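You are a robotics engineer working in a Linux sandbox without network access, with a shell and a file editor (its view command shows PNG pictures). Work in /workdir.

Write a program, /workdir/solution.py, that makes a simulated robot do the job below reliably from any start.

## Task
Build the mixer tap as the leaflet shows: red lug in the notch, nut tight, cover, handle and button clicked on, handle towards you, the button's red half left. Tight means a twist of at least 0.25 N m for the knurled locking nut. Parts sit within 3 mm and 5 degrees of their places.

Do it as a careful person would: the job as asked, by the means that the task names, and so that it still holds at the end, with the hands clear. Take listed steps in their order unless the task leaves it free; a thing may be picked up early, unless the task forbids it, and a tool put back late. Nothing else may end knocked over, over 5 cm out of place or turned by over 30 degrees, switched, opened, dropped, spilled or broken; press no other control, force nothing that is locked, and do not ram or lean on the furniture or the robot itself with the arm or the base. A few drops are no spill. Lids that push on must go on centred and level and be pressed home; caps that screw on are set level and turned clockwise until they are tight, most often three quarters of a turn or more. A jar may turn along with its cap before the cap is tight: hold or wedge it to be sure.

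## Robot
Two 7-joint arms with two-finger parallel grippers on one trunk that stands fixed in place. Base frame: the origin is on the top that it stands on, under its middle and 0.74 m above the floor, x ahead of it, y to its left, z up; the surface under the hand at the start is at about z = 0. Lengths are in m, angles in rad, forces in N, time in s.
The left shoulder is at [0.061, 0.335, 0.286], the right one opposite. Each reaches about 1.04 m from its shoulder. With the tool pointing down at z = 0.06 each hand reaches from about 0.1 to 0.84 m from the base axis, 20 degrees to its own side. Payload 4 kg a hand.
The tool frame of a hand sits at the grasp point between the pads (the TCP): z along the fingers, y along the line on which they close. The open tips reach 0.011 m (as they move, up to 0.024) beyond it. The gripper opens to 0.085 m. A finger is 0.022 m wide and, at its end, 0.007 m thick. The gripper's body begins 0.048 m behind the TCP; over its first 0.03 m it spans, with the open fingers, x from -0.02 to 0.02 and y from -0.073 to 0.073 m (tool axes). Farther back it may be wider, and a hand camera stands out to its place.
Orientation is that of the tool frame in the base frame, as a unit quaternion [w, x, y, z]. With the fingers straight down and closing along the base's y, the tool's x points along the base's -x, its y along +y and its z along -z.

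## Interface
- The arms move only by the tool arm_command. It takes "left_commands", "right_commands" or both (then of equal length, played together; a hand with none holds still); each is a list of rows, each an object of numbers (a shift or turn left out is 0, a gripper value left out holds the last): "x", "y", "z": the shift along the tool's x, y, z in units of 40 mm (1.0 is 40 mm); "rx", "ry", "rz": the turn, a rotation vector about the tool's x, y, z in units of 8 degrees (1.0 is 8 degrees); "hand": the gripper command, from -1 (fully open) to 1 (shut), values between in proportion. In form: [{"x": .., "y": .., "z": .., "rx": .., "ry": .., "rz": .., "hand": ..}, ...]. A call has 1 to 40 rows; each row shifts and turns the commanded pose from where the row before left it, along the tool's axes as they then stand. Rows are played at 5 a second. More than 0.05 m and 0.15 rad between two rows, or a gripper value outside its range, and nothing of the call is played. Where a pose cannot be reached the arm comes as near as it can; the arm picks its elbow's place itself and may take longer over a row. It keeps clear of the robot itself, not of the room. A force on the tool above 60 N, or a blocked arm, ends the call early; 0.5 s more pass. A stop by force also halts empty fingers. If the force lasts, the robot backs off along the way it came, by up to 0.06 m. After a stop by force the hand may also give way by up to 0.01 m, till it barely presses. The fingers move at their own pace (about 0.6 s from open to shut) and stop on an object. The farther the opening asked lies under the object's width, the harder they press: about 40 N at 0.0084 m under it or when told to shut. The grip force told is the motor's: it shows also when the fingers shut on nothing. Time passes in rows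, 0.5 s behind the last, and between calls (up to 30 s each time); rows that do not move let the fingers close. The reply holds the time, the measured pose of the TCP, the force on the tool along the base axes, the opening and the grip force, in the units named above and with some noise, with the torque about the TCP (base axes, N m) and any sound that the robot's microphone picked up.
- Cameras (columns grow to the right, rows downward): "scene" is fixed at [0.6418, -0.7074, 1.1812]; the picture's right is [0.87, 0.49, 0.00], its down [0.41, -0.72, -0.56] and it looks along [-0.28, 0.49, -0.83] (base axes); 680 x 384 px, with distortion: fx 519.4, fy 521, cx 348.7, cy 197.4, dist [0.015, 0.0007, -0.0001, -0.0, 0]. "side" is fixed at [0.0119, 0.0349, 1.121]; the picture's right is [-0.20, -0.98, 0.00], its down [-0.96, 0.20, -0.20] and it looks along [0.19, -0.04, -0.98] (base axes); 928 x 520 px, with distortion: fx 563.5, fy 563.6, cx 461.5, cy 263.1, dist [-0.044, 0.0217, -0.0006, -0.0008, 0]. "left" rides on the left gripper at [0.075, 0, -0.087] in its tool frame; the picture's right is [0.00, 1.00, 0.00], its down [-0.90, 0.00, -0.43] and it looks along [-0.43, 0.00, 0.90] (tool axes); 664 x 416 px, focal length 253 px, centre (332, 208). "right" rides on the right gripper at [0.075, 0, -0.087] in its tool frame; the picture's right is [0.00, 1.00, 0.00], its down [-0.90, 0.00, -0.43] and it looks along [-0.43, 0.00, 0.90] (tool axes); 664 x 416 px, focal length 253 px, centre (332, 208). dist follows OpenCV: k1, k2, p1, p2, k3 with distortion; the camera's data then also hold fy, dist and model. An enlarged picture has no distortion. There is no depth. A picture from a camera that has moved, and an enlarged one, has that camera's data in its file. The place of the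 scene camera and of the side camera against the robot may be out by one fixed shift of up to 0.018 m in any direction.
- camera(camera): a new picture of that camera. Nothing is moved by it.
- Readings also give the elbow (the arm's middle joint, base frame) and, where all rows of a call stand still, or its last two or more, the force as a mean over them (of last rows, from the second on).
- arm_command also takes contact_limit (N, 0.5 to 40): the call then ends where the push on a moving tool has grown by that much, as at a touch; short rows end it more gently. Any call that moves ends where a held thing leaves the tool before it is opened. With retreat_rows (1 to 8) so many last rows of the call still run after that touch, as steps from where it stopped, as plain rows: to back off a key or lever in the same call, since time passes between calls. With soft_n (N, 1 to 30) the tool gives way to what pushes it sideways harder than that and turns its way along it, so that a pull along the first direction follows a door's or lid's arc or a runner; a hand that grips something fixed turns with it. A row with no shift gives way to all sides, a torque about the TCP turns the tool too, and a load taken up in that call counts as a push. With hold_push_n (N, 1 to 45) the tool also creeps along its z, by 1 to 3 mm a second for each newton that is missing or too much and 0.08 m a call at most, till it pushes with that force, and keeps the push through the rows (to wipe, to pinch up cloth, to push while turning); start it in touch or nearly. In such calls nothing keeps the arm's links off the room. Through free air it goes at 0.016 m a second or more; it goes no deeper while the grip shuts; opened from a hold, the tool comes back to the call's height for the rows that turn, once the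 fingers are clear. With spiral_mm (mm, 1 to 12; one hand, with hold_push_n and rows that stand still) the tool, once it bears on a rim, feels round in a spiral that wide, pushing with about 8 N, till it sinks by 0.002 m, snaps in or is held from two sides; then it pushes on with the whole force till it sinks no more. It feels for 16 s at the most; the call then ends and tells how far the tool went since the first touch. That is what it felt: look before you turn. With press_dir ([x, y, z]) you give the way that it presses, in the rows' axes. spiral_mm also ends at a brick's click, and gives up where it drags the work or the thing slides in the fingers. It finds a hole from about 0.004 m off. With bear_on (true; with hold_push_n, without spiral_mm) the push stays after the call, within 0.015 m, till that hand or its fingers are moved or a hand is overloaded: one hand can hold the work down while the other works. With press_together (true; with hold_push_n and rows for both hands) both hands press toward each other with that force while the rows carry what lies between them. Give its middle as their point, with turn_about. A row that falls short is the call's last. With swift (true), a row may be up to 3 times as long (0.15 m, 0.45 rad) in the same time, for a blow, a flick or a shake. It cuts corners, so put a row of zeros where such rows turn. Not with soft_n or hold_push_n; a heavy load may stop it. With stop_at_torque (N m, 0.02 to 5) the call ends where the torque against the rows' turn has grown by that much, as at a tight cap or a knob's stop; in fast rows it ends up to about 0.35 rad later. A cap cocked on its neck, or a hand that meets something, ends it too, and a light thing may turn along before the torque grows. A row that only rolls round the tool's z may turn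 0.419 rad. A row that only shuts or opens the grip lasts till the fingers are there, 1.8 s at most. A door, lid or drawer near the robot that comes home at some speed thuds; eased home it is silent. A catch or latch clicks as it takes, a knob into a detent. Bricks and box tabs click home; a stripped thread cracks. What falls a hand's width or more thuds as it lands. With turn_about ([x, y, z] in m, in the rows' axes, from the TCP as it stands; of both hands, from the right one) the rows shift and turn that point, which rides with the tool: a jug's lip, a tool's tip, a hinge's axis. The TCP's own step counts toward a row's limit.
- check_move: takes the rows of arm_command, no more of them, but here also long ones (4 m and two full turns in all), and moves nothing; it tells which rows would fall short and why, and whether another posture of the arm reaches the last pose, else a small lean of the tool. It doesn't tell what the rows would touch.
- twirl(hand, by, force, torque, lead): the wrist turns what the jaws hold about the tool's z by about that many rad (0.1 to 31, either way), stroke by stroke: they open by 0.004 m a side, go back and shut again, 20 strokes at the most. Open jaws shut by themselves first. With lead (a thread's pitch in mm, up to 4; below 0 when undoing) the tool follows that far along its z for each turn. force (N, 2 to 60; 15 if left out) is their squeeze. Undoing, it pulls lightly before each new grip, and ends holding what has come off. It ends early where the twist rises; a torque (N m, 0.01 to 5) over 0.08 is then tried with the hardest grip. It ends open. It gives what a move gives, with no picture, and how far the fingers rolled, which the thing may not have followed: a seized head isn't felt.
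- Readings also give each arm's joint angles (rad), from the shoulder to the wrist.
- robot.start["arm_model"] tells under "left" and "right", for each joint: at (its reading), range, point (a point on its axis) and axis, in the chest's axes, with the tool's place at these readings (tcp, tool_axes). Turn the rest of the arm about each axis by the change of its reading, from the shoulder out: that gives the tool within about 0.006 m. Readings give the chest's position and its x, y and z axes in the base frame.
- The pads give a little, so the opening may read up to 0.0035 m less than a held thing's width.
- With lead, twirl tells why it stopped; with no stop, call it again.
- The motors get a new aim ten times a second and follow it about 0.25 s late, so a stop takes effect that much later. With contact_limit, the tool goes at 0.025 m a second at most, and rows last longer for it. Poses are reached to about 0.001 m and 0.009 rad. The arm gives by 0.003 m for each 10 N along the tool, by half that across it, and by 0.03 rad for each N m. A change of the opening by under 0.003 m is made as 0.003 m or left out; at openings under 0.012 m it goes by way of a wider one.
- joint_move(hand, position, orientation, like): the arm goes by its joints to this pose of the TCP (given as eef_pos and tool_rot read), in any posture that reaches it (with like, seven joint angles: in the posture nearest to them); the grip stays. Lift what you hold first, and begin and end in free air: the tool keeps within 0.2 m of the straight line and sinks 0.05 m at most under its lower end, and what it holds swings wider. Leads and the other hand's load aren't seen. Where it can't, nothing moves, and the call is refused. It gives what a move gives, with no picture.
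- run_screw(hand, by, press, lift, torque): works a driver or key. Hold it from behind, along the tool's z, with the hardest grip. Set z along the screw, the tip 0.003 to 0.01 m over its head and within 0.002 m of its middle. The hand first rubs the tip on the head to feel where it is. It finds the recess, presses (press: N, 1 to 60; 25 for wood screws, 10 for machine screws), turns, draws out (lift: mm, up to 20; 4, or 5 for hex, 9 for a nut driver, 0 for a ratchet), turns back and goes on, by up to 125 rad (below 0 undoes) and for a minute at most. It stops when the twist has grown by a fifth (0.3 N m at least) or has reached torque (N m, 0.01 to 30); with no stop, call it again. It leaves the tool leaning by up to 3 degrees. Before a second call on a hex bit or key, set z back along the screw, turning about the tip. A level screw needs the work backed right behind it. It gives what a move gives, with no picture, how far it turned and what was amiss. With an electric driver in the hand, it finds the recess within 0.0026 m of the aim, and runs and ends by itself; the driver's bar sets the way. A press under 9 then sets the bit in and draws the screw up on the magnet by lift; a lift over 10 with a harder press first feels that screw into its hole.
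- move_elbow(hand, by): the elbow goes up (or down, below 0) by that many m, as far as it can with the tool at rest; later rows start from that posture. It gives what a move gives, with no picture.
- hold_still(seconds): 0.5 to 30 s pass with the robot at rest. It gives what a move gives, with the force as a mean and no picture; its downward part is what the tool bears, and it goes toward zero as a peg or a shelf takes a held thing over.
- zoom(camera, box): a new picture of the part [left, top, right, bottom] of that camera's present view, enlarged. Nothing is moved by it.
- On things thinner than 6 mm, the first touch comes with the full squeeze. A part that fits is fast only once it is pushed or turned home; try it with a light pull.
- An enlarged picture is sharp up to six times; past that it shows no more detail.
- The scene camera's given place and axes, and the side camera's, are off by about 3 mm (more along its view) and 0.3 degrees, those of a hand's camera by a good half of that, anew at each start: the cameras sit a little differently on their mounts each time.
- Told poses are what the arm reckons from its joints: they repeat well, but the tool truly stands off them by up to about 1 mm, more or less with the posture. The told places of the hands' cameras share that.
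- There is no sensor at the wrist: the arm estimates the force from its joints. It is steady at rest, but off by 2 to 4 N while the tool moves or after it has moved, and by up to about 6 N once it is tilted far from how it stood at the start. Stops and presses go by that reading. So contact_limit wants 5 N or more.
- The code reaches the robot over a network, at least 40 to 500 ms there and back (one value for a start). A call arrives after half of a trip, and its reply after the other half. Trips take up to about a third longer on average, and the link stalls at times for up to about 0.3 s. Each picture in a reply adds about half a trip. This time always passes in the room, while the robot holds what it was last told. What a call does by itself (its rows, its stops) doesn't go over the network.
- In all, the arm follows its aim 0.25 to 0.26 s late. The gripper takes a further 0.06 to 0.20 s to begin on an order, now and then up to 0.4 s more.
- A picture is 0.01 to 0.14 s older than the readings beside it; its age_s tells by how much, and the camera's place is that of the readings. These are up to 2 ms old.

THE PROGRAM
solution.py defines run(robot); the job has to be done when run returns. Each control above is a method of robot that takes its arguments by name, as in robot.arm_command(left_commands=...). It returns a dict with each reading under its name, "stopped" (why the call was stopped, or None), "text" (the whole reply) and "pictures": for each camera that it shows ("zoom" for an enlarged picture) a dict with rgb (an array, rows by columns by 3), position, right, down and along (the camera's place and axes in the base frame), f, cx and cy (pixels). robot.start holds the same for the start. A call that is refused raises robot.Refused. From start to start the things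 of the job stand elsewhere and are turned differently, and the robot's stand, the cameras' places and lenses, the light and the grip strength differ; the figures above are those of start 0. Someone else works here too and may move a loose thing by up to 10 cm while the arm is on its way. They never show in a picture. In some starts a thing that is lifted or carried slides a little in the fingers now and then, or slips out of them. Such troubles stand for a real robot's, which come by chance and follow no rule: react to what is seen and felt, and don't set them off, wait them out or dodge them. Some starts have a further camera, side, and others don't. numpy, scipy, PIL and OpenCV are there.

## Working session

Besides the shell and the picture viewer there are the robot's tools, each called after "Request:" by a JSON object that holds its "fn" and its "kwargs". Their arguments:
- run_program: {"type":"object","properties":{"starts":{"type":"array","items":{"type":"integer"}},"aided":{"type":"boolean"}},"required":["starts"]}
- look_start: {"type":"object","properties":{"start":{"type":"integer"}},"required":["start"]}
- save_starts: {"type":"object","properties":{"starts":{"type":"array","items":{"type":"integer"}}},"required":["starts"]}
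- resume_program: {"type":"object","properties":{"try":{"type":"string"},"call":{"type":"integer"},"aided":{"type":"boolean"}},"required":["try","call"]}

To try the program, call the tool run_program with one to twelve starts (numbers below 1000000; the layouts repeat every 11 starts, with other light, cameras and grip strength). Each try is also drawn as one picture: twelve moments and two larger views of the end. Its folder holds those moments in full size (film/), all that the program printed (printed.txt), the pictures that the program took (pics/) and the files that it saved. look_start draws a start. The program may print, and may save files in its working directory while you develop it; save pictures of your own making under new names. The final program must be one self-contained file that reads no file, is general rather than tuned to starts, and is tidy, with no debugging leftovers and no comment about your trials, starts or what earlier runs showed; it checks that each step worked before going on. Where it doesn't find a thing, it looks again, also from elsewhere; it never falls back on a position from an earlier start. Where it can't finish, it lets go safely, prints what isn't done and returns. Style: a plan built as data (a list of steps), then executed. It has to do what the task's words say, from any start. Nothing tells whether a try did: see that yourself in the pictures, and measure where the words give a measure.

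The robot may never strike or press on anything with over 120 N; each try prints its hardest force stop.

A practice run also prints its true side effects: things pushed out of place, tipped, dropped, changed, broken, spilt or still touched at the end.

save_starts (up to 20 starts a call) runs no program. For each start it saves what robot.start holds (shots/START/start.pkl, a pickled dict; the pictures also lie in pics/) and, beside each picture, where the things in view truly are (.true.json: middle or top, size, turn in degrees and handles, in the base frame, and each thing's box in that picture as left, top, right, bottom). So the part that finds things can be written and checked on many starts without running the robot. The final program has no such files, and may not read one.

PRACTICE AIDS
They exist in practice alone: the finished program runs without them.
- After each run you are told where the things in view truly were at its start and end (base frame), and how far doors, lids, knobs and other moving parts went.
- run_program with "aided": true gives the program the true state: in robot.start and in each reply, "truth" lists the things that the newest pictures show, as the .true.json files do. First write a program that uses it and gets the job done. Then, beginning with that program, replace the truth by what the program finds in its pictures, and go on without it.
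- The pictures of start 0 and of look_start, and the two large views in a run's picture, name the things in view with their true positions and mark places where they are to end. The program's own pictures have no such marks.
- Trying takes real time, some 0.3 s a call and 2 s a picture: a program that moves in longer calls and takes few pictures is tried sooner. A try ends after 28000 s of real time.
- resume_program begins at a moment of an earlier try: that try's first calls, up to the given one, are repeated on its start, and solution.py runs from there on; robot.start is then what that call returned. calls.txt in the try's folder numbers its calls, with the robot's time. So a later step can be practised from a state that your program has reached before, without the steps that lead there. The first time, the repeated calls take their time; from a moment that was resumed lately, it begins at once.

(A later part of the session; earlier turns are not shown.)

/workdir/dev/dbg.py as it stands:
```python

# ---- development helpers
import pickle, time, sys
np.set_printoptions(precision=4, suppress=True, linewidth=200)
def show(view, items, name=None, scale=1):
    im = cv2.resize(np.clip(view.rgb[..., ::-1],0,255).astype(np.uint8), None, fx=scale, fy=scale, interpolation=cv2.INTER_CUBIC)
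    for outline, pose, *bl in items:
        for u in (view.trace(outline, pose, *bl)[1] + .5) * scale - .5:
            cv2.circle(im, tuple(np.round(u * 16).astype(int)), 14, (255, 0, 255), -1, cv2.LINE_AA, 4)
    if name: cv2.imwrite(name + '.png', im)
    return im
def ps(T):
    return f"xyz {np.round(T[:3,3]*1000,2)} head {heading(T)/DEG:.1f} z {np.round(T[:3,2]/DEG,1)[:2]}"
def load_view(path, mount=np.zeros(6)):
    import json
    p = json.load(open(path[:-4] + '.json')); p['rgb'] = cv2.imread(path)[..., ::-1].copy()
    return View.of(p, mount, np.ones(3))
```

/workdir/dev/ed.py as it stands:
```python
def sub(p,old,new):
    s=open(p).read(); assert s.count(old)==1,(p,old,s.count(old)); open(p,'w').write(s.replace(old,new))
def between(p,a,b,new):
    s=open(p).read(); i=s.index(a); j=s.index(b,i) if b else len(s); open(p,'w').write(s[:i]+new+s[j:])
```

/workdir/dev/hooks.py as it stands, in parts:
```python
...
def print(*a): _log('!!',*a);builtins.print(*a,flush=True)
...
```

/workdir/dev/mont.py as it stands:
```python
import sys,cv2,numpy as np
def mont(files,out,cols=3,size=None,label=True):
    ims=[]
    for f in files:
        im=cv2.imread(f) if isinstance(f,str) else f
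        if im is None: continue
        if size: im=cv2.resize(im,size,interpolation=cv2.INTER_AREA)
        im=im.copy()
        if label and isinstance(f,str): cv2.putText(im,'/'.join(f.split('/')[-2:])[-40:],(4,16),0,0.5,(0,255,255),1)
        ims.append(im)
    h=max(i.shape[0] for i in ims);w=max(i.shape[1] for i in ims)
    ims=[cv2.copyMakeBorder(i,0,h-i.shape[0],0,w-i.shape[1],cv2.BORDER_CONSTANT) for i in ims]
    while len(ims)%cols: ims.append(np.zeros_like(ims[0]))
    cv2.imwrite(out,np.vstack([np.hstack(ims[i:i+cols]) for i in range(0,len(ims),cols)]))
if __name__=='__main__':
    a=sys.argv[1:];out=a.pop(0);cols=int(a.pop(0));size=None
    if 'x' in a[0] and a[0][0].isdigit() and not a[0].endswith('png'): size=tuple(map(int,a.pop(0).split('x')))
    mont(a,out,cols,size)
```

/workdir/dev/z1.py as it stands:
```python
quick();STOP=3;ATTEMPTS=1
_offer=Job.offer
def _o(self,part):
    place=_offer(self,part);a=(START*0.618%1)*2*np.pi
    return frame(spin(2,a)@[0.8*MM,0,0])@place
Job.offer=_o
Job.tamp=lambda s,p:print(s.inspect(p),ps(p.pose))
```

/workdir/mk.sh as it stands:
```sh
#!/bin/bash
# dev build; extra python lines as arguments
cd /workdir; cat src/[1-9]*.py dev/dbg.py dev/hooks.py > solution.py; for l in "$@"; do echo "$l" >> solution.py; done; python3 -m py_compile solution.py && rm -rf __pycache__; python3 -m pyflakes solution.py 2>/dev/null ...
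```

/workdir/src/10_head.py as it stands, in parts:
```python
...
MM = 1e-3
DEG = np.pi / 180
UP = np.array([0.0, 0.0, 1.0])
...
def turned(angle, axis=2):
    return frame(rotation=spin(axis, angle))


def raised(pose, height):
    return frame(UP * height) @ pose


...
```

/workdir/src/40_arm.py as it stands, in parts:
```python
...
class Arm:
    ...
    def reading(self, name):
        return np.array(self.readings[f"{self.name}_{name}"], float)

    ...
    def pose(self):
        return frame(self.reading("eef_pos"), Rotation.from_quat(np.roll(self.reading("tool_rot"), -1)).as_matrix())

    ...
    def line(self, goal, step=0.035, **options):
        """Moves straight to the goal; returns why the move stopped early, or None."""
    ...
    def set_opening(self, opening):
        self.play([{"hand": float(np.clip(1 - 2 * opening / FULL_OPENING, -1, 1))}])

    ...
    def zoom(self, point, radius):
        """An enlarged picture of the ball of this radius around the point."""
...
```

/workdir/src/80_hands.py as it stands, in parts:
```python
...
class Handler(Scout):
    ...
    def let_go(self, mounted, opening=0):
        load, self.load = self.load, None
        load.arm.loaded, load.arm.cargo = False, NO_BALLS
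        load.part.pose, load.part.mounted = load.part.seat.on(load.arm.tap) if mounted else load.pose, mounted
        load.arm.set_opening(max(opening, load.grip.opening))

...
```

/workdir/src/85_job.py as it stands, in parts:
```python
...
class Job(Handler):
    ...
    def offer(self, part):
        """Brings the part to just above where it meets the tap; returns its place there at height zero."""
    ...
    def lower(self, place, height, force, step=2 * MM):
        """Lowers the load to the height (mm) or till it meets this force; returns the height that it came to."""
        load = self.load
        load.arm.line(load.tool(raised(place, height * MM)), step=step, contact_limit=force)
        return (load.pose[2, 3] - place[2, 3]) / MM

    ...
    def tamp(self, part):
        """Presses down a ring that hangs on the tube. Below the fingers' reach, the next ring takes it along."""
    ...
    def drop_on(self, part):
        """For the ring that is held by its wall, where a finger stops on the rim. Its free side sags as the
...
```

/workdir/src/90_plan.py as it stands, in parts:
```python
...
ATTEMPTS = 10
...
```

Request:
{"fn": "run_program", "kwargs": {"starts": [40,41,42,44,45,46,47,48,49], "aided": true}}

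```text
start 40: the program ran to its end; ended at 116 s after 73 calls; force stops 0; side effects: none; picture: runs/038_start40/film.png
truly, at the start (base frame, m): base gasket middle [0.404, 0.308, 0.016], turned -118.0 degrees; plinth ring middle [0.132, 0.243, 0.007], turned 76.0 degrees; slide ring middle [0.364, 0.232, 0.016], turned -118.0 degrees; swivel spout middle [-0.072, 0.119, 0.025], turned -33.0 degrees; slide ring middle [0.324, 0.156, 0.016], turned -118.0 degrees; valve cartridge middle [0.446, 0.14, 0.036], turned 169.0 degrees; knurled locking nut middle [0.329, 0.354, 0.008], turned -90.0 degrees; dome cover middle [0.071, -0.191, 0.012], turned -142.0 degrees; tap handle middle [0.238, -0.029, 0.017], turned 165.0 degrees; hot and cold button middle [0.098, -0.09, 0.006], turned 118.0 degrees; mixer tap leaflet middle [0.424, -0.089, 0.133], turned -136.0 degrees; ring rest middle [0.364, 0.232, 0.007], turned -118.0 degrees
truly, at the end (base frame, m): base gasket middle [0.176, 0.111, 0.11], turned -159.0 degrees; plinth ring middle [0.132, 0.243, 0.007], turned 76.0 degrees; slide ring middle [0.363, 0.232, 0.016], turned -117.0 degrees; swivel spout middle [-0.072, 0.119, 0.025], turned -33.0 degrees; slide ring middle [0.324, 0.156, 0.016], turned -117.0 degrees; valve cartridge middle [0.446, 0.14, 0.036], turned 169.0 degrees; knurled locking nut middle [0.329, 0.354, 0.008], turned -90.0 degrees; dome cover middle [0.071, -0.191, 0.012], turned -142.0 degrees; tap handle middle [0.238, -0.029, 0.017], turned 165.0 degrees; hot and cold button middle [0.098, -0.09, 0.006], turned 118.0 degrees; ring rest middle [0.363, 0.232, 0.007], turned -117.0 degrees; mixer tap leaflet middle [0.424, -0.089, 0.133], turned -136.0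 degrees; prop block middle [-0.069, -0.105, 0.017], turned -135.0 degrees
gasket on the body: the gasket isn't to be seen on the tap
Not done: gasket on the body; plinth ring on the gasket; lower slide ring on; room made for the spout; spout on; upper slide ring on; cartridge in, its red lug in the notch; nut tight; spout towards the robot; dome cover clicked on; handle clicked on, towards the robot; button clicked on, red half left

start 41: the program ran to its end; ended at 78 s after 55 calls; force stops 0; side effects: none; picture: runs/038_start41/film.png
truly, at the start (base frame, m): base gasket middle [0.214, 0.234, 0.016], turned -91.0 degrees; plinth ring middle [0.412, 0.079, 0.007], turned 0.0 degrees; slide ring middle [0.213, 0.148, 0.016], turned -91.0 degrees; swivel spout middle [0.082, -0.157, 0.025], turned -178.0 degrees; slide ring middle [0.212, 0.062, 0.016], turned -91.0 degrees; valve cartridge middle [0.294, 0.062, 0.036], turned 72.0 degrees; knurled locking nut middle [0.147, -0.017, 0.008], turned 103.0 degrees; dome cover middle [0.278, -0.322, 0.012], turned -118.0 degrees; tap handle middle [0.344, -0.195, 0.017], turned -155.0 degrees; hot and cold button middle [0.417, -0.357, 0.006], turned -107.0 degrees; mixer tap leaflet middle [0.588, -0.048, 0.133], turned -82.0 degrees; ring rest middle [0.213, 0.148, 0.007], turned -91.0 degrees; tap carton middle [0.63, 0.37, 0.035], turned -86.0 degrees
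truly, at the end (base frame, m): base gasket middle [0.255, -0.1, 0.032], turned -84.0 degrees; plinth ring middle [0.412, 0.079, 0.007], turned 0.0 degrees; slide ring middle [0.214, 0.147, 0.016], turned -90.0 degrees; swivel spout middle [0.082, -0.157, 0.025], turned -178.0 degrees; slide ring middle [0.214, 0.061, 0.016], turned -90.0 degrees; valve cartridge middle [0.294, 0.062, 0.036], turned 72.0 degrees; knurled locking nut middle [0.147, -0.017, 0.008], turned 103.0 degrees; dome cover middle [0.278, -0.322, 0.012], turned -118.0 degrees; tap handle middle [0.344, -0.195, 0.017], turned -155.0 degrees; hot and cold button middle [0.417, -0.357, 0.006], turned -107.0 degrees; ring rest middle [0.214, 0.147, 0.007], turned -90.0 degrees; mixer tap leaflet middle [0.588, -0.048, 0.133], turned -82.0 degrees; prop block middle [0.225, -0.423, 0.017], turned -90.0 degrees; tap carton middle [0.63, 0.37, 0.035], turned -86.0 degrees
(np.float64(-0.5824800899778514), np.float64(-0.0)) xyz [255.34 -98.91  29.68] head 179.6 z [ 0.2 -0.1]
The tap is built.

start 42: the program ran to its end; ended at 93 s after 56 calls; force stops 0; side effects: none; picture: runs/038_start42/film.png
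truly, at the start (base frame, m): base gasket middle [0.17, 0.272, 0.016], turned -77.0 degrees; plinth ring middle [0.115, -0.091, 0.007], turned -124.0 degrees; slide ring middle [0.189, 0.188, 0.016], turned -77.0 degrees; swivel spout middle [0.222, -0.285, 0.025], turned 15.0 degrees; slide ring middle [0.208, 0.104, 0.016], turned -77.0 degrees; valve cartridge middle [0.107, 0.022, 0.036], turned -150.0 degrees; knurled locking nut middle [0.317, 0.183, 0.008], turned 71.0 degrees; dome cover middle [0.411, -0.333, 0.012], turned -119.0 degrees; tap handle middle [0.312, -0.291, 0.017], turned 2.0 degrees; hot and cold button middle [0.367, -0.241, 0.006], turned -15.0 degrees; mixer tap leaflet middle [0.503, -0.03, 0.133], turned -87.0 degrees; tap carton middle [0.63, 0.37, 0.035], turned -86.0 degrees
truly, at the end (base frame, m): base gasket middle [0.254, -0.1, 0.032], turned -10.0 degrees; plinth ring middle [0.115, -0.091, 0.007], turned -124.0 degrees; slide ring middle [0.19, 0.188, 0.016], turned -78.0 degrees; swivel spout middle [0.222, -0.285, 0.025], turned 15.0 degrees; slide ring middle [0.208, 0.104, 0.016], turned -78.0 degrees; valve cartridge middle [0.107, 0.022, 0.036], turned -150.0 degrees; knurled locking nut middle [0.317, 0.183, 0.008], turned 71.0 degrees; dome cover middle [0.411, -0.333, 0.012], turned -119.0 degrees; tap handle middle [0.312, -0.291, 0.017], turned 2.0 degrees; hot and cold button middle [0.367, -0.241, 0.006], turned -15.0 degrees; mixer tap leaflet middle [0.503, -0.03, 0.133], turned -87.0 degrees; ring rest middle [0.19, 0.188, 0.007], turned -78.0 degrees; prop block middle [0.225, -0.423, 0.017], turned -90.0 degrees
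(np.float64(-0.5568869300204837), np.float64(0.0)) xyz [ 254.78 -100.     29.69] head -179.5 z [ 0. -0.]
The tap is built.

start 44: the program ran to its end; ended at 99 s after 57 calls; force stops 0; side effects: none; picture: runs/038_start44/film.png
truly, at the start (base frame, m): base gasket middle [0.3, 0.277, 0.016], turned -103.0 degrees; plinth ring middle [0.454, 0.182, 0.007], turned -124.0 degrees; slide ring middle [0.281, 0.193, 0.016], turned -103.0 degrees; swivel spout middle [0.135, -0.094, 0.025], turned 175.0 degrees; slide ring middle [0.262, 0.109, 0.016], turned -103.0 degrees; valve cartridge middle [0.385, -0.094, 0.036], turned 128.0 degrees; knurled locking nut middle [0.179, 0.221, 0.008], turned -7.0 degrees; dome cover middle [0.334, -0.371, 0.012], turned 140.0 degrees; tap handle middle [0.205, -0.274, 0.017], turned 72.0 degrees; hot and cold button middle [0.342, -0.294, 0.006], turned -140.0 degrees; tap carton middle [0.63, 0.37, 0.035], turned -86.0 degrees; mixer tap leaflet middle [0.596, -0.152, 0.133], turned -97.0 degrees; ring rest middle [0.281, 0.193, 0.007], turned -103.0 degrees
truly, at the end (base frame, m): base gasket middle [0.252, -0.103, 0.112], turned -5.0 degrees; plinth ring middle [0.454, 0.182, 0.007], turned -124.0 degrees; slide ring middle [0.283, 0.192, 0.016], turned -101.0 degrees; swivel spout middle [0.135, -0.094, 0.025], turned 175.0 degrees; slide ring middle [0.265, 0.108, 0.016], turned -102.0 degrees; valve cartridge middle [0.385, -0.094, 0.036], turned 128.0 degrees; knurled locking nut middle [0.179, 0.221, 0.008], turned -7.0 degrees; dome cover middle [0.334, -0.371, 0.012], turned 140.0 degrees; tap handle middle [0.205, -0.274, 0.017], turned 72.0 degrees; hot and cold button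 middle [0.342, -0.294, 0.006], turned -140.0 degrees; ring rest middle [0.283, 0.192, 0.007], turned -101.0 degrees; mixer tap leaflet middle [0.596, -0.152, 0.133], turned -97.0 degrees; prop block middle [0.225, -0.423, 0.017], turned -90.0 degrees
(np.float64(76.47417483726491), np.float64(-0.0)) xyz [ 253.35 -100.51  106.39] head 176.3 z [-13.5 -25.5]
The tap is built.

start 45: the program ran to its end; ended at 161 s after 106 calls; force stops 0; side effects: none; picture: runs/038_start45/film.png
truly, at the start (base frame, m): base gasket middle [0.168, 0.331, 0.016], turned -85.0 degrees; plinth ring middle [0.076, 0.201, 0.007], turned -134.0 degrees; slide ring middle [0.175, 0.245, 0.016], turned -85.0 degrees; swivel spout middle [0.372, -0.063, 0.025], turned -178.0 degrees; slide ring middle [0.183, 0.16, 0.016], turned -85.0 degrees; valve cartridge middle [0.252, 0.268, 0.036], turned -156.0 degrees; knurled locking nut middle [0.305, 0.115, 0.008], turned -144.0 degrees; dome cover middle [0.295, -0.397, 0.012], turned -138.0 degrees; tap handle middle [0.18, -0.289, 0.017], turned 110.0 degrees; hot and cold button middle [0.416, -0.338, 0.006], turned -84.0 degrees; mixer tap leaflet middle [0.543, -0.056, 0.133], turned -98.0 degrees; tap carton middle [0.58, 0.42, 0.035], turned -86.0 degrees; ring rest middle [0.175, 0.245, 0.007], turned -85.0 degrees
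truly, at the end (base frame, m): base gasket middle [0.194, -0.056, 0.112], turned -25.0 degrees; plinth ring middle [0.076, 0.201, 0.007], turned -134.0 degrees; slide ring middle [0.172, 0.248, 0.016], turned -85.0 degrees; swivel spout middle [0.372, -0.063, 0.025], turned -178.0 degrees; slide ring middle [0.18, 0.163, 0.016], turned -85.0 degrees; valve cartridge middle [0.252, 0.268, 0.036], turned -156.0 degrees; knurled locking nut middle [0.305, 0.115, 0.008], turned -144.0 degrees; dome cover middle [0.295, -0.397, 0.012], turned -138.0 degrees; tap handle middle [0.18, -0.289, 0.017], turned 110.0 degrees; hot and cold button middle [0.416, -0.338, 0.006], turned -84.0 degrees; mixer tap leaflet middle [0.543, -0.056, 0.133], turned -98.0 degrees; ring rest middle [0.172, 0.247, 0.007], turned -85.0 degrees; prop block middle [0.175, -0.373, 0.017], turned -90.0 degrees
gasket on the body: the gasket isn't to be seen on the tap
Not done: gasket on the body; plinth ring on the gasket; lower slide ring on; room made for the spout; spout on; upper slide ring on; cartridge in, its red lug in the notch; nut tight; spout towards the robot; dome cover clicked on; handle clicked on, towards the robot; button clicked on, red half left

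start 46: the program ran to its end; ended at 95 s after 56 calls; force stops 0; side effects: none; picture: runs/038_start46/film.png
truly, at the start (base frame, m): base gasket middle [0.238, 0.341, 0.016], turned -94.0 degrees; plinth ring middle [0.321, 0.293, 0.007], turned -143.0 degrees; slide ring middle [0.231, 0.255, 0.016], turned -94.0 degrees; swivel spout middle [0.105, -0.189, 0.025], turned -103.0 degrees; slide ring middle [0.225, 0.17, 0.016], turned -94.0 degrees; valve cartridge middle [0.136, -0.012, 0.036], turned -70.0 degrees; knurled locking nut middle [0.013, 0.151, 0.008], turned -5.0 degrees; dome cover middle [0.329, -0.289, 0.012], turned 167.0 degrees; tap handle middle [0.337, -0.177, 0.017], turned 97.0 degrees; hot and cold button middle [0.4, -0.307, 0.006], turned 163.0 degrees; mixer tap leaflet middle [0.518, 0.094, 0.133], turned -85.0 degrees; tap carton middle [0.63, 0.47, 0.035], turned -86.0 degrees; ring rest middle [0.231, 0.255, 0.007], turned -94.0 degrees
truly, at the end (base frame, m): base gasket middle [0.255, 0.0, 0.112], turned -166.0 degrees; plinth ring middle [0.321, 0.293, 0.007], turned -143.0 degrees; slide ring middle [0.228, 0.257, 0.016], turned -96.0 degrees; swivel spout middle [0.105, -0.189, 0.025], turned -103.0 degrees; slide ring middle [0.218, 0.172, 0.016], turned -96.0 degrees; valve cartridge middle [0.136, -0.012, 0.036], turned -70.0 degrees; knurled locking nut middle [0.013, 0.151, 0.008], turned -5.0 degrees; dome cover middle [0.329, -0.289, 0.012], turned 167.0 degrees; tap handle middle [0.337, -0.177, 0.017], turned 97.0 degrees; hot and cold button middle [0.4, -0.307, 0.006], turned 163.0 degrees; mixer tap leaflet middle [0.518, 0.094, 0.133], turned -85.0 degrees; ring rest middle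 [0.228, 0.257, 0.007], turned -96.0 degrees; prop block middle [0.225, -0.323, 0.017], turned -90.0 degrees
(np.float64(79.47456577633629), np.float64(-0.0)) xyz [255.08   0.97 109.77] head -179.9 z [-14.6  -0.1]
The tap is built.

start 47: the program ran to its end; ended at 82 s after 55 calls; force stops 0; side effects: none; picture: runs/038_start47/film.png
truly, at the start (base frame, m): base gasket middle [0.139, 0.23, 0.016], turned -74.0 degrees; plinth ring middle [0.397, 0.176, 0.007], turned -11.0 degrees; slide ring middle [0.163, 0.148, 0.016], turned -74.0 degrees; swivel spout middle [0.17, -0.101, 0.036], turned 37.0 degrees; slide ring middle [0.187, 0.065, 0.016], turned -74.0 degrees; valve cartridge middle [0.366, -0.124, 0.036], turned 90.0 degrees; knurled locking nut middle [0.433, 0.277, 0.008], turned 148.0 degrees; dome cover middle [0.415, -0.37, 0.012], turned -163.0 degrees; tap handle middle [0.293, -0.286, 0.017], turned -90.0 degrees; hot and cold button middle [0.393, -0.281, 0.006], turned 3.0 degrees; tap carton middle [0.63, 0.37, 0.035], turned -86.0 degrees; mixer tap leaflet middle [0.572, -0.181, 0.133], turned -91.0 degrees; ring rest middle [0.163, 0.148, 0.007], turned -74.0 degrees
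truly, at the end (base frame, m): base gasket middle [0.255, -0.101, 0.032], turned -7.0 degrees; plinth ring middle [0.397, 0.176, 0.007], turned -11.0 degrees; slide ring middle [0.163, 0.148, 0.016], turned -74.0 degrees; swivel spout middle [0.17, -0.101, 0.036], turned 37.0 degrees; slide ring middle [0.186, 0.066, 0.016], turned -74.0 degrees; valve cartridge middle [0.366, -0.124, 0.036], turned 90.0 degrees; knurled locking nut middle [0.433, 0.277, 0.008], turned 148.0 degrees; dome cover middle [0.415, -0.37, 0.012], turned -163.0 degrees; tap handle middle [0.293, -0.286, 0.017], turned -90.0 degrees; hot and cold button middle [0.393, -0.281, 0.006], turned 3.0 degrees; ring rest middle [0.163, 0.148, 0.007], turned -74.0 degrees; mixer tap leaflet middle [0.572, -0.181, 0.133], turned -91.0 degrees; prop block middle [0.225, -0.423, 0.017], turned -90.0 degrees; tap carton middle [0.63, 0.37, 0.035], turned -86.0 degrees
(np.float64(-0.24902509564917255), np.float64(0.0)) xyz [ 255.32 -101.54   29.68] head -179.7 z [-0.  0.]
The tap is built.

start 48: the program ran to its end; ended at 80 s after 55 calls; force stops 0; side effects: none; picture: runs/038_start48/film.png
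truly, at the start (base frame, m): base gasket middle [0.201, 0.278, 0.016], turned -93.0 degrees; plinth ring middle [-0.029, 0.094, 0.007], turned -91.0 degrees; slide ring middle [0.195, 0.192, 0.016], turned -93.0 degrees; swivel spout middle [0.263, -0.058, 0.037], turned -156.0 degrees; slide ring middle [0.19, 0.106, 0.016], turned -93.0 degrees; valve cartridge middle [0.248, 0.391, 0.036], turned 154.0 degrees; knurled locking nut middle [0.403, 0.224, 0.008], turned 101.0 degrees; dome cover middle [0.354, -0.421, 0.012], turned 2.0 degrees; tap handle middle [0.21, -0.241, 0.017], turned 87.0 degrees; hot and cold button middle [0.285, -0.325, 0.006], turned -10.0 degrees; tap carton middle [0.58, 0.42, 0.035], turned -86.0 degrees; mixer tap leaflet middle [0.51, -0.047, 0.133], turned -86.0 degrees; ring rest middle [0.195, 0.192, 0.007], turned -93.0 degrees
truly, at the end (base frame, m): base gasket middle [0.205, -0.051, 0.032], turned -16.0 degrees; plinth ring middle [-0.029, 0.094, 0.007], turned -91.0 degrees; slide ring middle [0.199, 0.191, 0.016], turned -92.0 degrees; swivel spout middle [0.263, -0.058, 0.037], turned -156.0 degrees; slide ring middle [0.198, 0.104, 0.016], turned -89.0 degrees; valve cartridge middle [0.248, 0.391, 0.036], turned 154.0 degrees; knurled locking nut middle [0.403, 0.224, 0.008], turned 101.0 degrees; dome cover middle [0.354, -0.421, 0.012], turned 2.0 degrees; tap handle middle [0.21, -0.241, 0.017], turned 87.0 degrees; hot and cold button middle [0.285, -0.325, 0.006], turned -10.0 degrees; ring rest middle [0.199, 0.191, 0.007], turned -92.0 degrees; mixer tap leaflet middle [0.51, -0.047, 0.133], turned -86.0 degrees; prop block middle [0.175, -0.373, 0.017], turned -90.0 degrees
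(np.float64(-0.23166734063504585), np.float64(-0.0)) xyz [205.55 -51.17  29.84] head 179.7 z [ 0.  -0.1]
The tap is built.

start 49: the program ran to its end; ended at 82 s after 55 calls; force stops 0; side effects: none; picture: runs/038_start49/film.png
truly, at the start (base frame, m): base gasket middle [0.225, 0.331, 0.016], turned -90.0 degrees; plinth ring middle [0.122, 0.163, 0.007], turned -150.0 degrees; slide ring middle [0.225, 0.245, 0.016], turned -90.0 degrees; swivel spout middle [0.088, -0.219, 0.025], turned -104.0 degrees; slide ring middle [0.225, 0.159, 0.016], turned -90.0 degrees; valve cartridge middle [0.473, 0.393, 0.036], turned 137.0 degrees; knurled locking nut middle [0.322, 0.16, 0.008], turned -77.0 degrees; dome cover middle [0.316, -0.38, 0.012], turned -51.0 degrees; tap handle middle [0.37, -0.1, 0.017], turned -78.0 degrees; hot and cold button middle [0.351, -0.183, 0.006], turned -51.0 degrees; mixer tap leaflet middle [0.564, 0.075, 0.133], turned -86.0 degrees; tap carton middle [0.63, 0.47, 0.035], turned -86.0 degrees; ring rest middle [0.225, 0.245, 0.007], turned -90.0 degrees
truly, at the end (base frame, m): base gasket middle [0.255, 0.0, 0.112], turned -171.0 degrees; plinth ring middle [0.122, 0.163, 0.007], turned -150.0 degrees; slide ring middle [0.227, 0.246, 0.016], turned -89.0 degrees; swivel spout middle [0.088, -0.219, 0.025], turned -104.0 degrees; slide ring middle [0.228, 0.16, 0.016], turned -89.0 degrees; valve cartridge middle [0.473, 0.393, 0.036], turned 137.0 degrees; knurled locking nut middle [0.322, 0.16, 0.008], turned -77.0 degrees; dome cover middle [0.316, -0.38, 0.012], turned -51.0 degrees; tap handle middle [0.37, -0.1, 0.017], turned -78.0 degrees; hot and cold button middle [0.351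, -0.183, 0.006], turned -51.0 degrees; ring rest middle [0.227, 0.246, 0.007], turned -89.0 degrees; mixer tap leaflet middle [0.564, 0.075, 0.133], turned -86.0 degrees; prop block middle [0.225, -0.323, 0.017], turned -90.0 degrees
(np.float64(79.80455915116217), np.float64(-0.0)) xyz [255.57  -0.76 109.97] head 179.4 z [ 6.8 15.7]
The tap is built.
```

```bash
cd /workdir && for s in 40 44 45 46 49 41; do echo "## $s"; grep -A7 "f015_gripped" runs/038_start$s/log.txt | cut -c1-125 | sed 's/stopped in.*//' ; done 2>&1 | grep -v "arm_c2\|arm_c1  p"; python3 dev/mont.py my/m.png 3 $(for s in 40 44 45 46 49; do ls runs/038_start$s/*seated*.jpg | head -1; done)
```

```text
## 40
## 44
## 45
## 46
## 49
## 41
```

View /workdir/my/m.png

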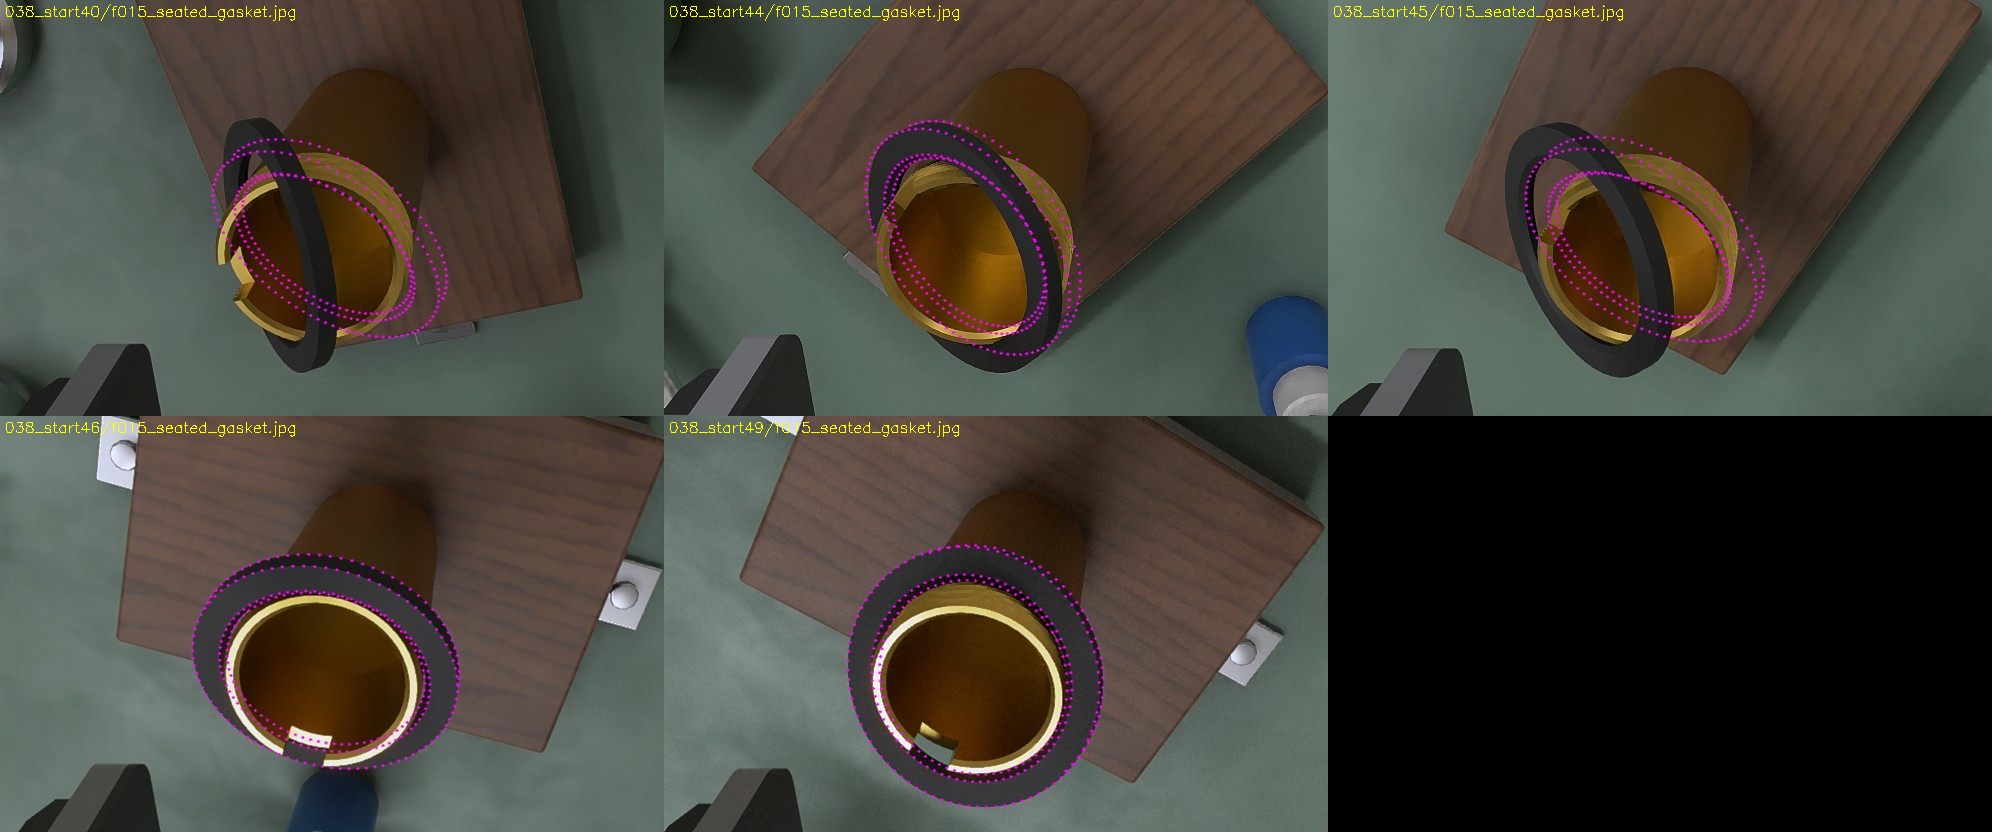

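```bash
cd /workdir && cat > dev/z2.py <<'E'
RESUME=('runs/036_start40',2);STOP=3;ATTEMPTS=1
def TWEAK(job):
    arm=job.arms[0]
    def shot(n):
        v=arm.zoom(arm.pose[:3,3]-UP*0.02,0.045);cv2.imwrite(n+'.jpg',v.rgb[...,::-1].clip(0,255).astype(np.uint8))
        print(n,arm.opening,arm.reading('finger_force'))
    p=arm.aim.copy();arm.line(raised(p,0.02));arm.set_opening(0.07)
    arm.line(raised(p,0.02)@turned(-62*DEG));arm.line(raised(p,-0.009)@turned(-62*DEG),step=0.004)
    for w in (58,55,52,49):
        arm.set_opening(w*MM);shot(f'w{w}')
    arm.line(raised(arm.aim,0.035),step=0.008);shot('wlift')
    arm.set_opening(53*MM);shot('wx53')
    raise SystemExit
E
./mk.sh "$(cat dev/z2.py)"
```

```text
(no output)
```

Request:
{"fn": "resume_program", "kwargs": {"try": "036_start40", "call": 38, "aided": true}}

```text
start 40: the program ran to its end; ended at 78 s after 16 calls; force stops 0; side effects: none; picture: runs/039_start40/film.png
truly, at the start (base frame, m): base gasket middle [0.404, 0.308, 0.016], turned -118.0 degrees; plinth ring middle [0.132, 0.243, 0.007], turned 76.0 degrees; slide ring middle [0.364, 0.232, 0.016], turned -118.0 degrees; swivel spout middle [-0.072, 0.119, 0.025], turned -33.0 degrees; slide ring middle [0.324, 0.156, 0.016], turned -118.0 degrees; valve cartridge middle [0.446, 0.14, 0.036], turned 169.0 degrees; knurled locking nut middle [0.329, 0.354, 0.008], turned -90.0 degrees; dome cover middle [0.071, -0.191, 0.012], turned -142.0 degrees; tap handle middle [0.238, -0.029, 0.017], turned 165.0 degrees; hot and cold button middle [0.098, -0.09, 0.006], turned 118.0 degrees; mixer tap leaflet middle [0.424, -0.089, 0.133], turned -136.0 degrees; ring rest middle [0.364, 0.232, 0.007], turned -118.0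 degrees
truly, at the end (base frame, m): base gasket middle [0.405, 0.309, 0.016], turned -114.0 degrees; plinth ring middle [0.132, 0.243, 0.007], turned 76.0 degrees; slide ring middle [0.364, 0.228, 0.016], turned -118.0 degrees; swivel spout middle [-0.072, 0.119, 0.025], turned -33.0 degrees; slide ring middle [0.323, 0.152, 0.016], turned -118.0 degrees; valve cartridge middle [0.446, 0.14, 0.036], turned 169.0 degrees; knurled locking nut middle [0.329, 0.354, 0.008], turned -90.0 degrees; dome cover middle [0.071, -0.191, 0.012], turned -142.0 degrees; tap handle middle [0.238, -0.029, 0.017], turned 165.0 degrees; hot and cold button middle [0.098, -0.09, 0.006], turned 118.0 degrees; ring rest middle [0.364, 0.229, 0.007], turned -118.0 degrees; mixer tap leaflet middle [0.424, -0.089, 0.133], turned -136.0 degrees; prop block middle [-0.069, -0.105, 0.017], turned -135.0 degrees; tap carton middle [0.778, 0.17, 0.035], turned -131.0 degrees
w58 0.0589 1.6
w55 0.0536 3.2
w52 0.0533 1.8
w49 0.0493 1.8
wlift 0.0487 0.1
wx53 0.0536 0.0
```

```bash
cd /workdir && python3 dev/mont.py my/m.png 3 runs/039_start40/w{58,55,52,49,lift,x53}.jpg
```

```text
(no output)
```

View /workdir/my/m.png

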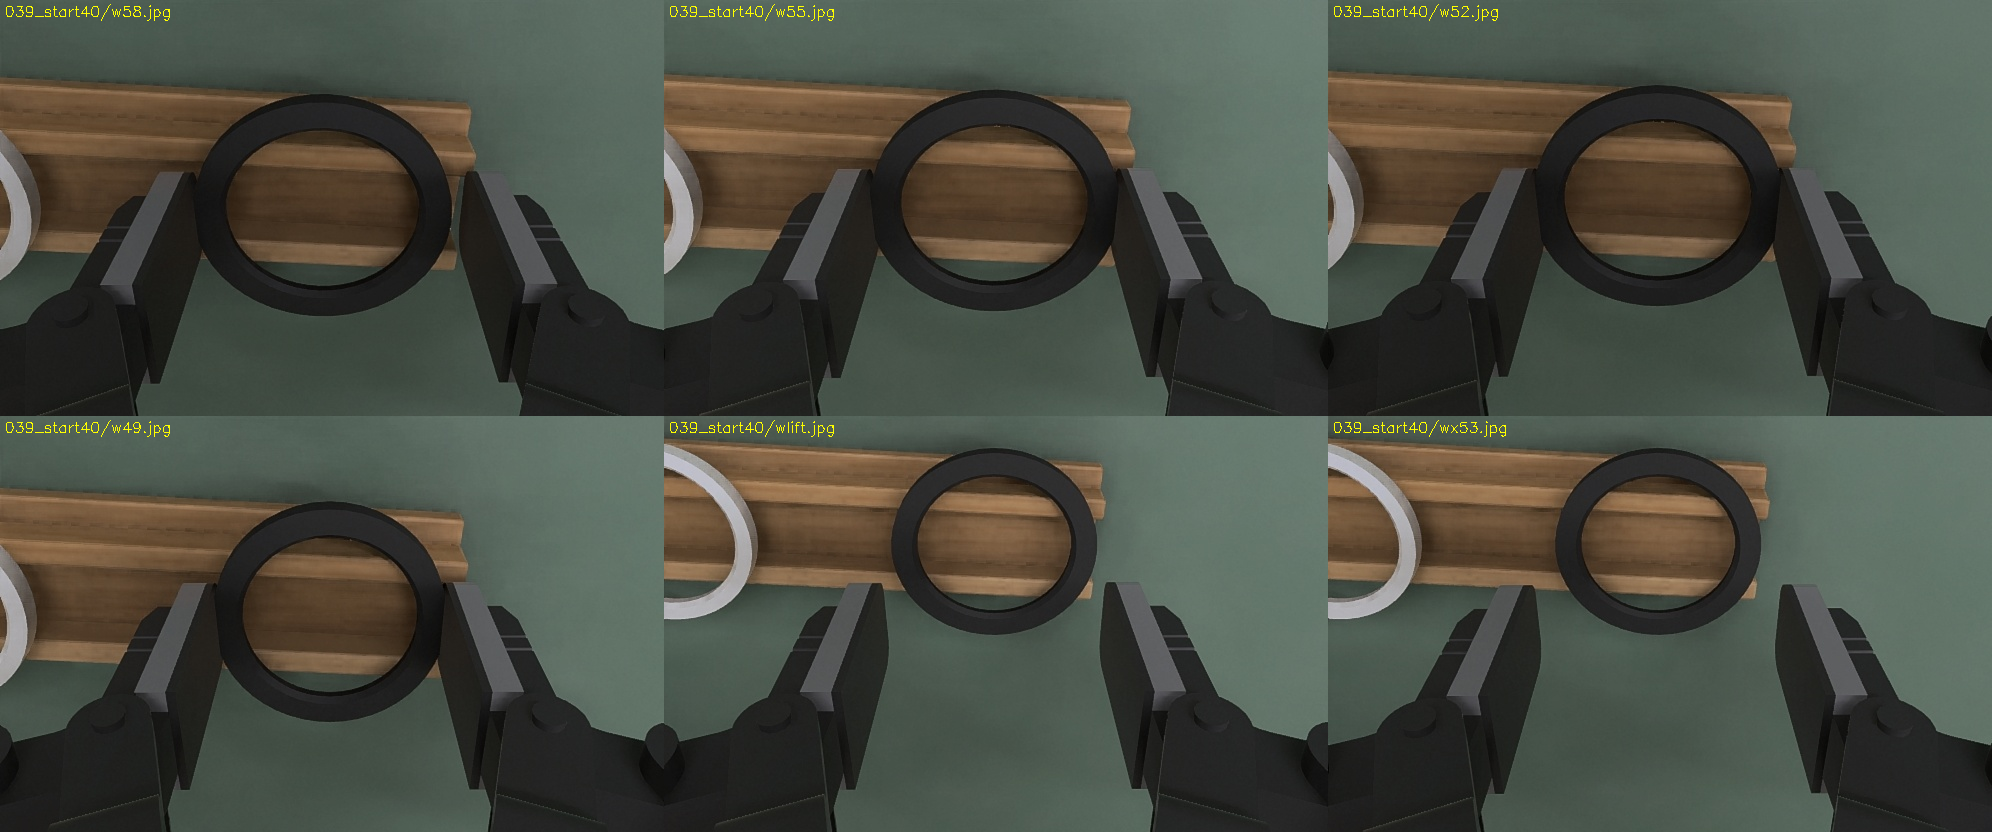

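```bash
cd /workdir && sed -n '/def drop_on/,/def slide_on/p' runs/033_start34/solution.py; for r in runs/033_start3[346789] runs/031_start2[134]; do echo $r; awk '/=== 2/,/=== 3/' $r/log.txt | grep -B3 -m1 "arm_c1 \[0.6\] .* w1[67]" >/dev/null; awk '/=== 2/,/=== 3/' $r/log.txt | grep -B2 -m1 "lower to" | cut -c1-130;  awk '/=== 2/,/=== 3/' $r/log.txt | grep -m1 inspect; done
```

```text
    def drop_on(self, part):
        """For the ring that is held by its wall: it is let go on the rim, its held side clear of it, and slides down."""
        if not part.mounted:
            place = self.offer(part)
            outward = unit((self.load.arm.pose - place)[:3, 3] * [1, 1, 0])
            self.lower(frame(outward * 0.7 * MM) @ place, part.seat.meets - 2.5, 6, MM)
            self.let_go(mounted=True)
        self.tamp(part)

    def slide_on(self, part):
runs/033_start33
   #89 t111 r arm_c1  p[271.7 -84.1 147.5] F[-1.3 -0.4 -0.4] w8.8 
   #90 t114 r arm_c8 {'contact_limit': 6} p[272.  -83.8 142.1] F[ 0.3 -0.6  1.3] w8.8 stopped in row 8 (right hand): TOUCH
  lower to 115.5 -> 117.9
  inspect gasket 78.9 mm -0.0 deg
runs/033_start34
   #125 t184 r arm_c1  p[225.2 -37.6 146.3] F[-1.9 -1.2 -2.8] w8.6 
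   #126 t187 r arm_c8 {'contact_limit': 6} p[225.5 -37.8 142.5] F[ 0.  -2.  -1.3] w8.6 stopped in row 8 (right hand): TOUCH
  lower to 115.5 -> 119.0
  inspect gasket 80.0 mm -0.0 deg
runs/033_start36
   #90 t122 r arm_c1  p[275.6 -88.4 147.4] F[1.8 1.  1.8] w9.1 
   #91 t125 r arm_c8 {'contact_limit': 6} p[275.9 -88.2 142.5] F[1.  1.8 2.9] w9.1 stopped in row 8 (right hand): TOUCH
  lower to 115.5 -> 117.8
  inspect gasket 2.9 mm 0.0 deg
runs/033_start37
   #89 t130 r arm_c1  p[211.2 -28.4 147.7] F[ 0.7  1.5 -0.1] w8.8 
   #90 t132 r arm_c8 {'contact_limit': 6} p[211.5 -27.7 142. ] F[1.1 0.3 0.4] w8.8 stopped in row 8 (right hand): TOUCH
  lower to 115.5 -> 117.3
  inspect gasket -0.7 mm -0.0 deg
runs/033_start38
   #89 t124 r arm_c1  p[267.  -20.8 147.4] F[ 2.1 -0.2  0.5] w9.2 
   #90 t127 r arm_c8 {'contact_limit': 6} p[267.2 -20.7 142.5] F[ 1.7 -2.1  1.5] w9.2 stopped in row 8 (right hand): TOUCH
  lower to 115.5 -> 118.3
  inspect gasket -0.1 mm 0.0 deg
runs/033_start39
   #89 t117 r arm_c1  p[278.8 -49.6 147.4] F[-2.7  1.2  1.9] w8.9 
   #90 t120 r arm_c8 {'contact_limit': 6} p[279.3 -49.2 142.8] F[-2.3 -0.8  7. ] w8.9 
  lower to 115.5 -> 118.2
  inspect gasket 80.6 mm 0.0 deg
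runs/031_start21
   #144 t290 r arm_c1  p[278.5 199.9 147.6] F[ 0.9 -0.8  2.4] w9.2 
   #145 t292 r arm_c8 {'contact_limit': 6} p[278.4 199.3 142.2] F[-1.8 -1.1  5.3] w9.2 
  lower to 115.5 -> 118.1
  inspect gasket -0.6 mm -0.0 deg
runs/031_start23
   #104 t164 r arm_c1  p[216.8 -26.7 153.6] F[ 0.4 -0.1  1.4] w6.8 
   #105 t167 r arm_c8 {'contact_limit': 6} p[216.3 -26.5 145.9] F[-0.3 -0.1  1.1] w6.8 
  lower to 115.5 -> 115.9
  inspect gasket 80.2 mm -0.0 deg
runs/031_start24
   #93 t158 r arm_c1  p[261.2 -21.5 147.2] F[-0.8  0.1 -0.2] w8.8 
   #94 t160 r arm_c8 {'contact_limit': 6} p[261.2 -21.8 142.3] F[-0.4  0.5  4.1] w8.8 
  lower to 115.5 -> 118.0
  inspect gasket -0.6 mm 0.0 deg
```

```bash
cd /workdir && python3 - <<'E'
import sys;sys.path.insert(0,'dev')
from ed import *
between('src/85_job.py','    def drop_on(self, part):','    def slide_on','''    def drop_on(self, part):
        """For the ring that is held by its wall: a finger finds the rim, and has to be clear of it again to part."""
        if not part.mounted:
            place, arm = self.offer(part), self.load.arm
            self.lower(place, part.seat.meets - 3, 6, MM)
            arm.line(raised(arm.pose, 1.2 * MM))
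            self.let_go(mounted=True, opening=30 * MM)
        self.tamp(part)

''')
E
./mk.sh "$(cat dev/z1.py)"
```

```text
(no output)
```

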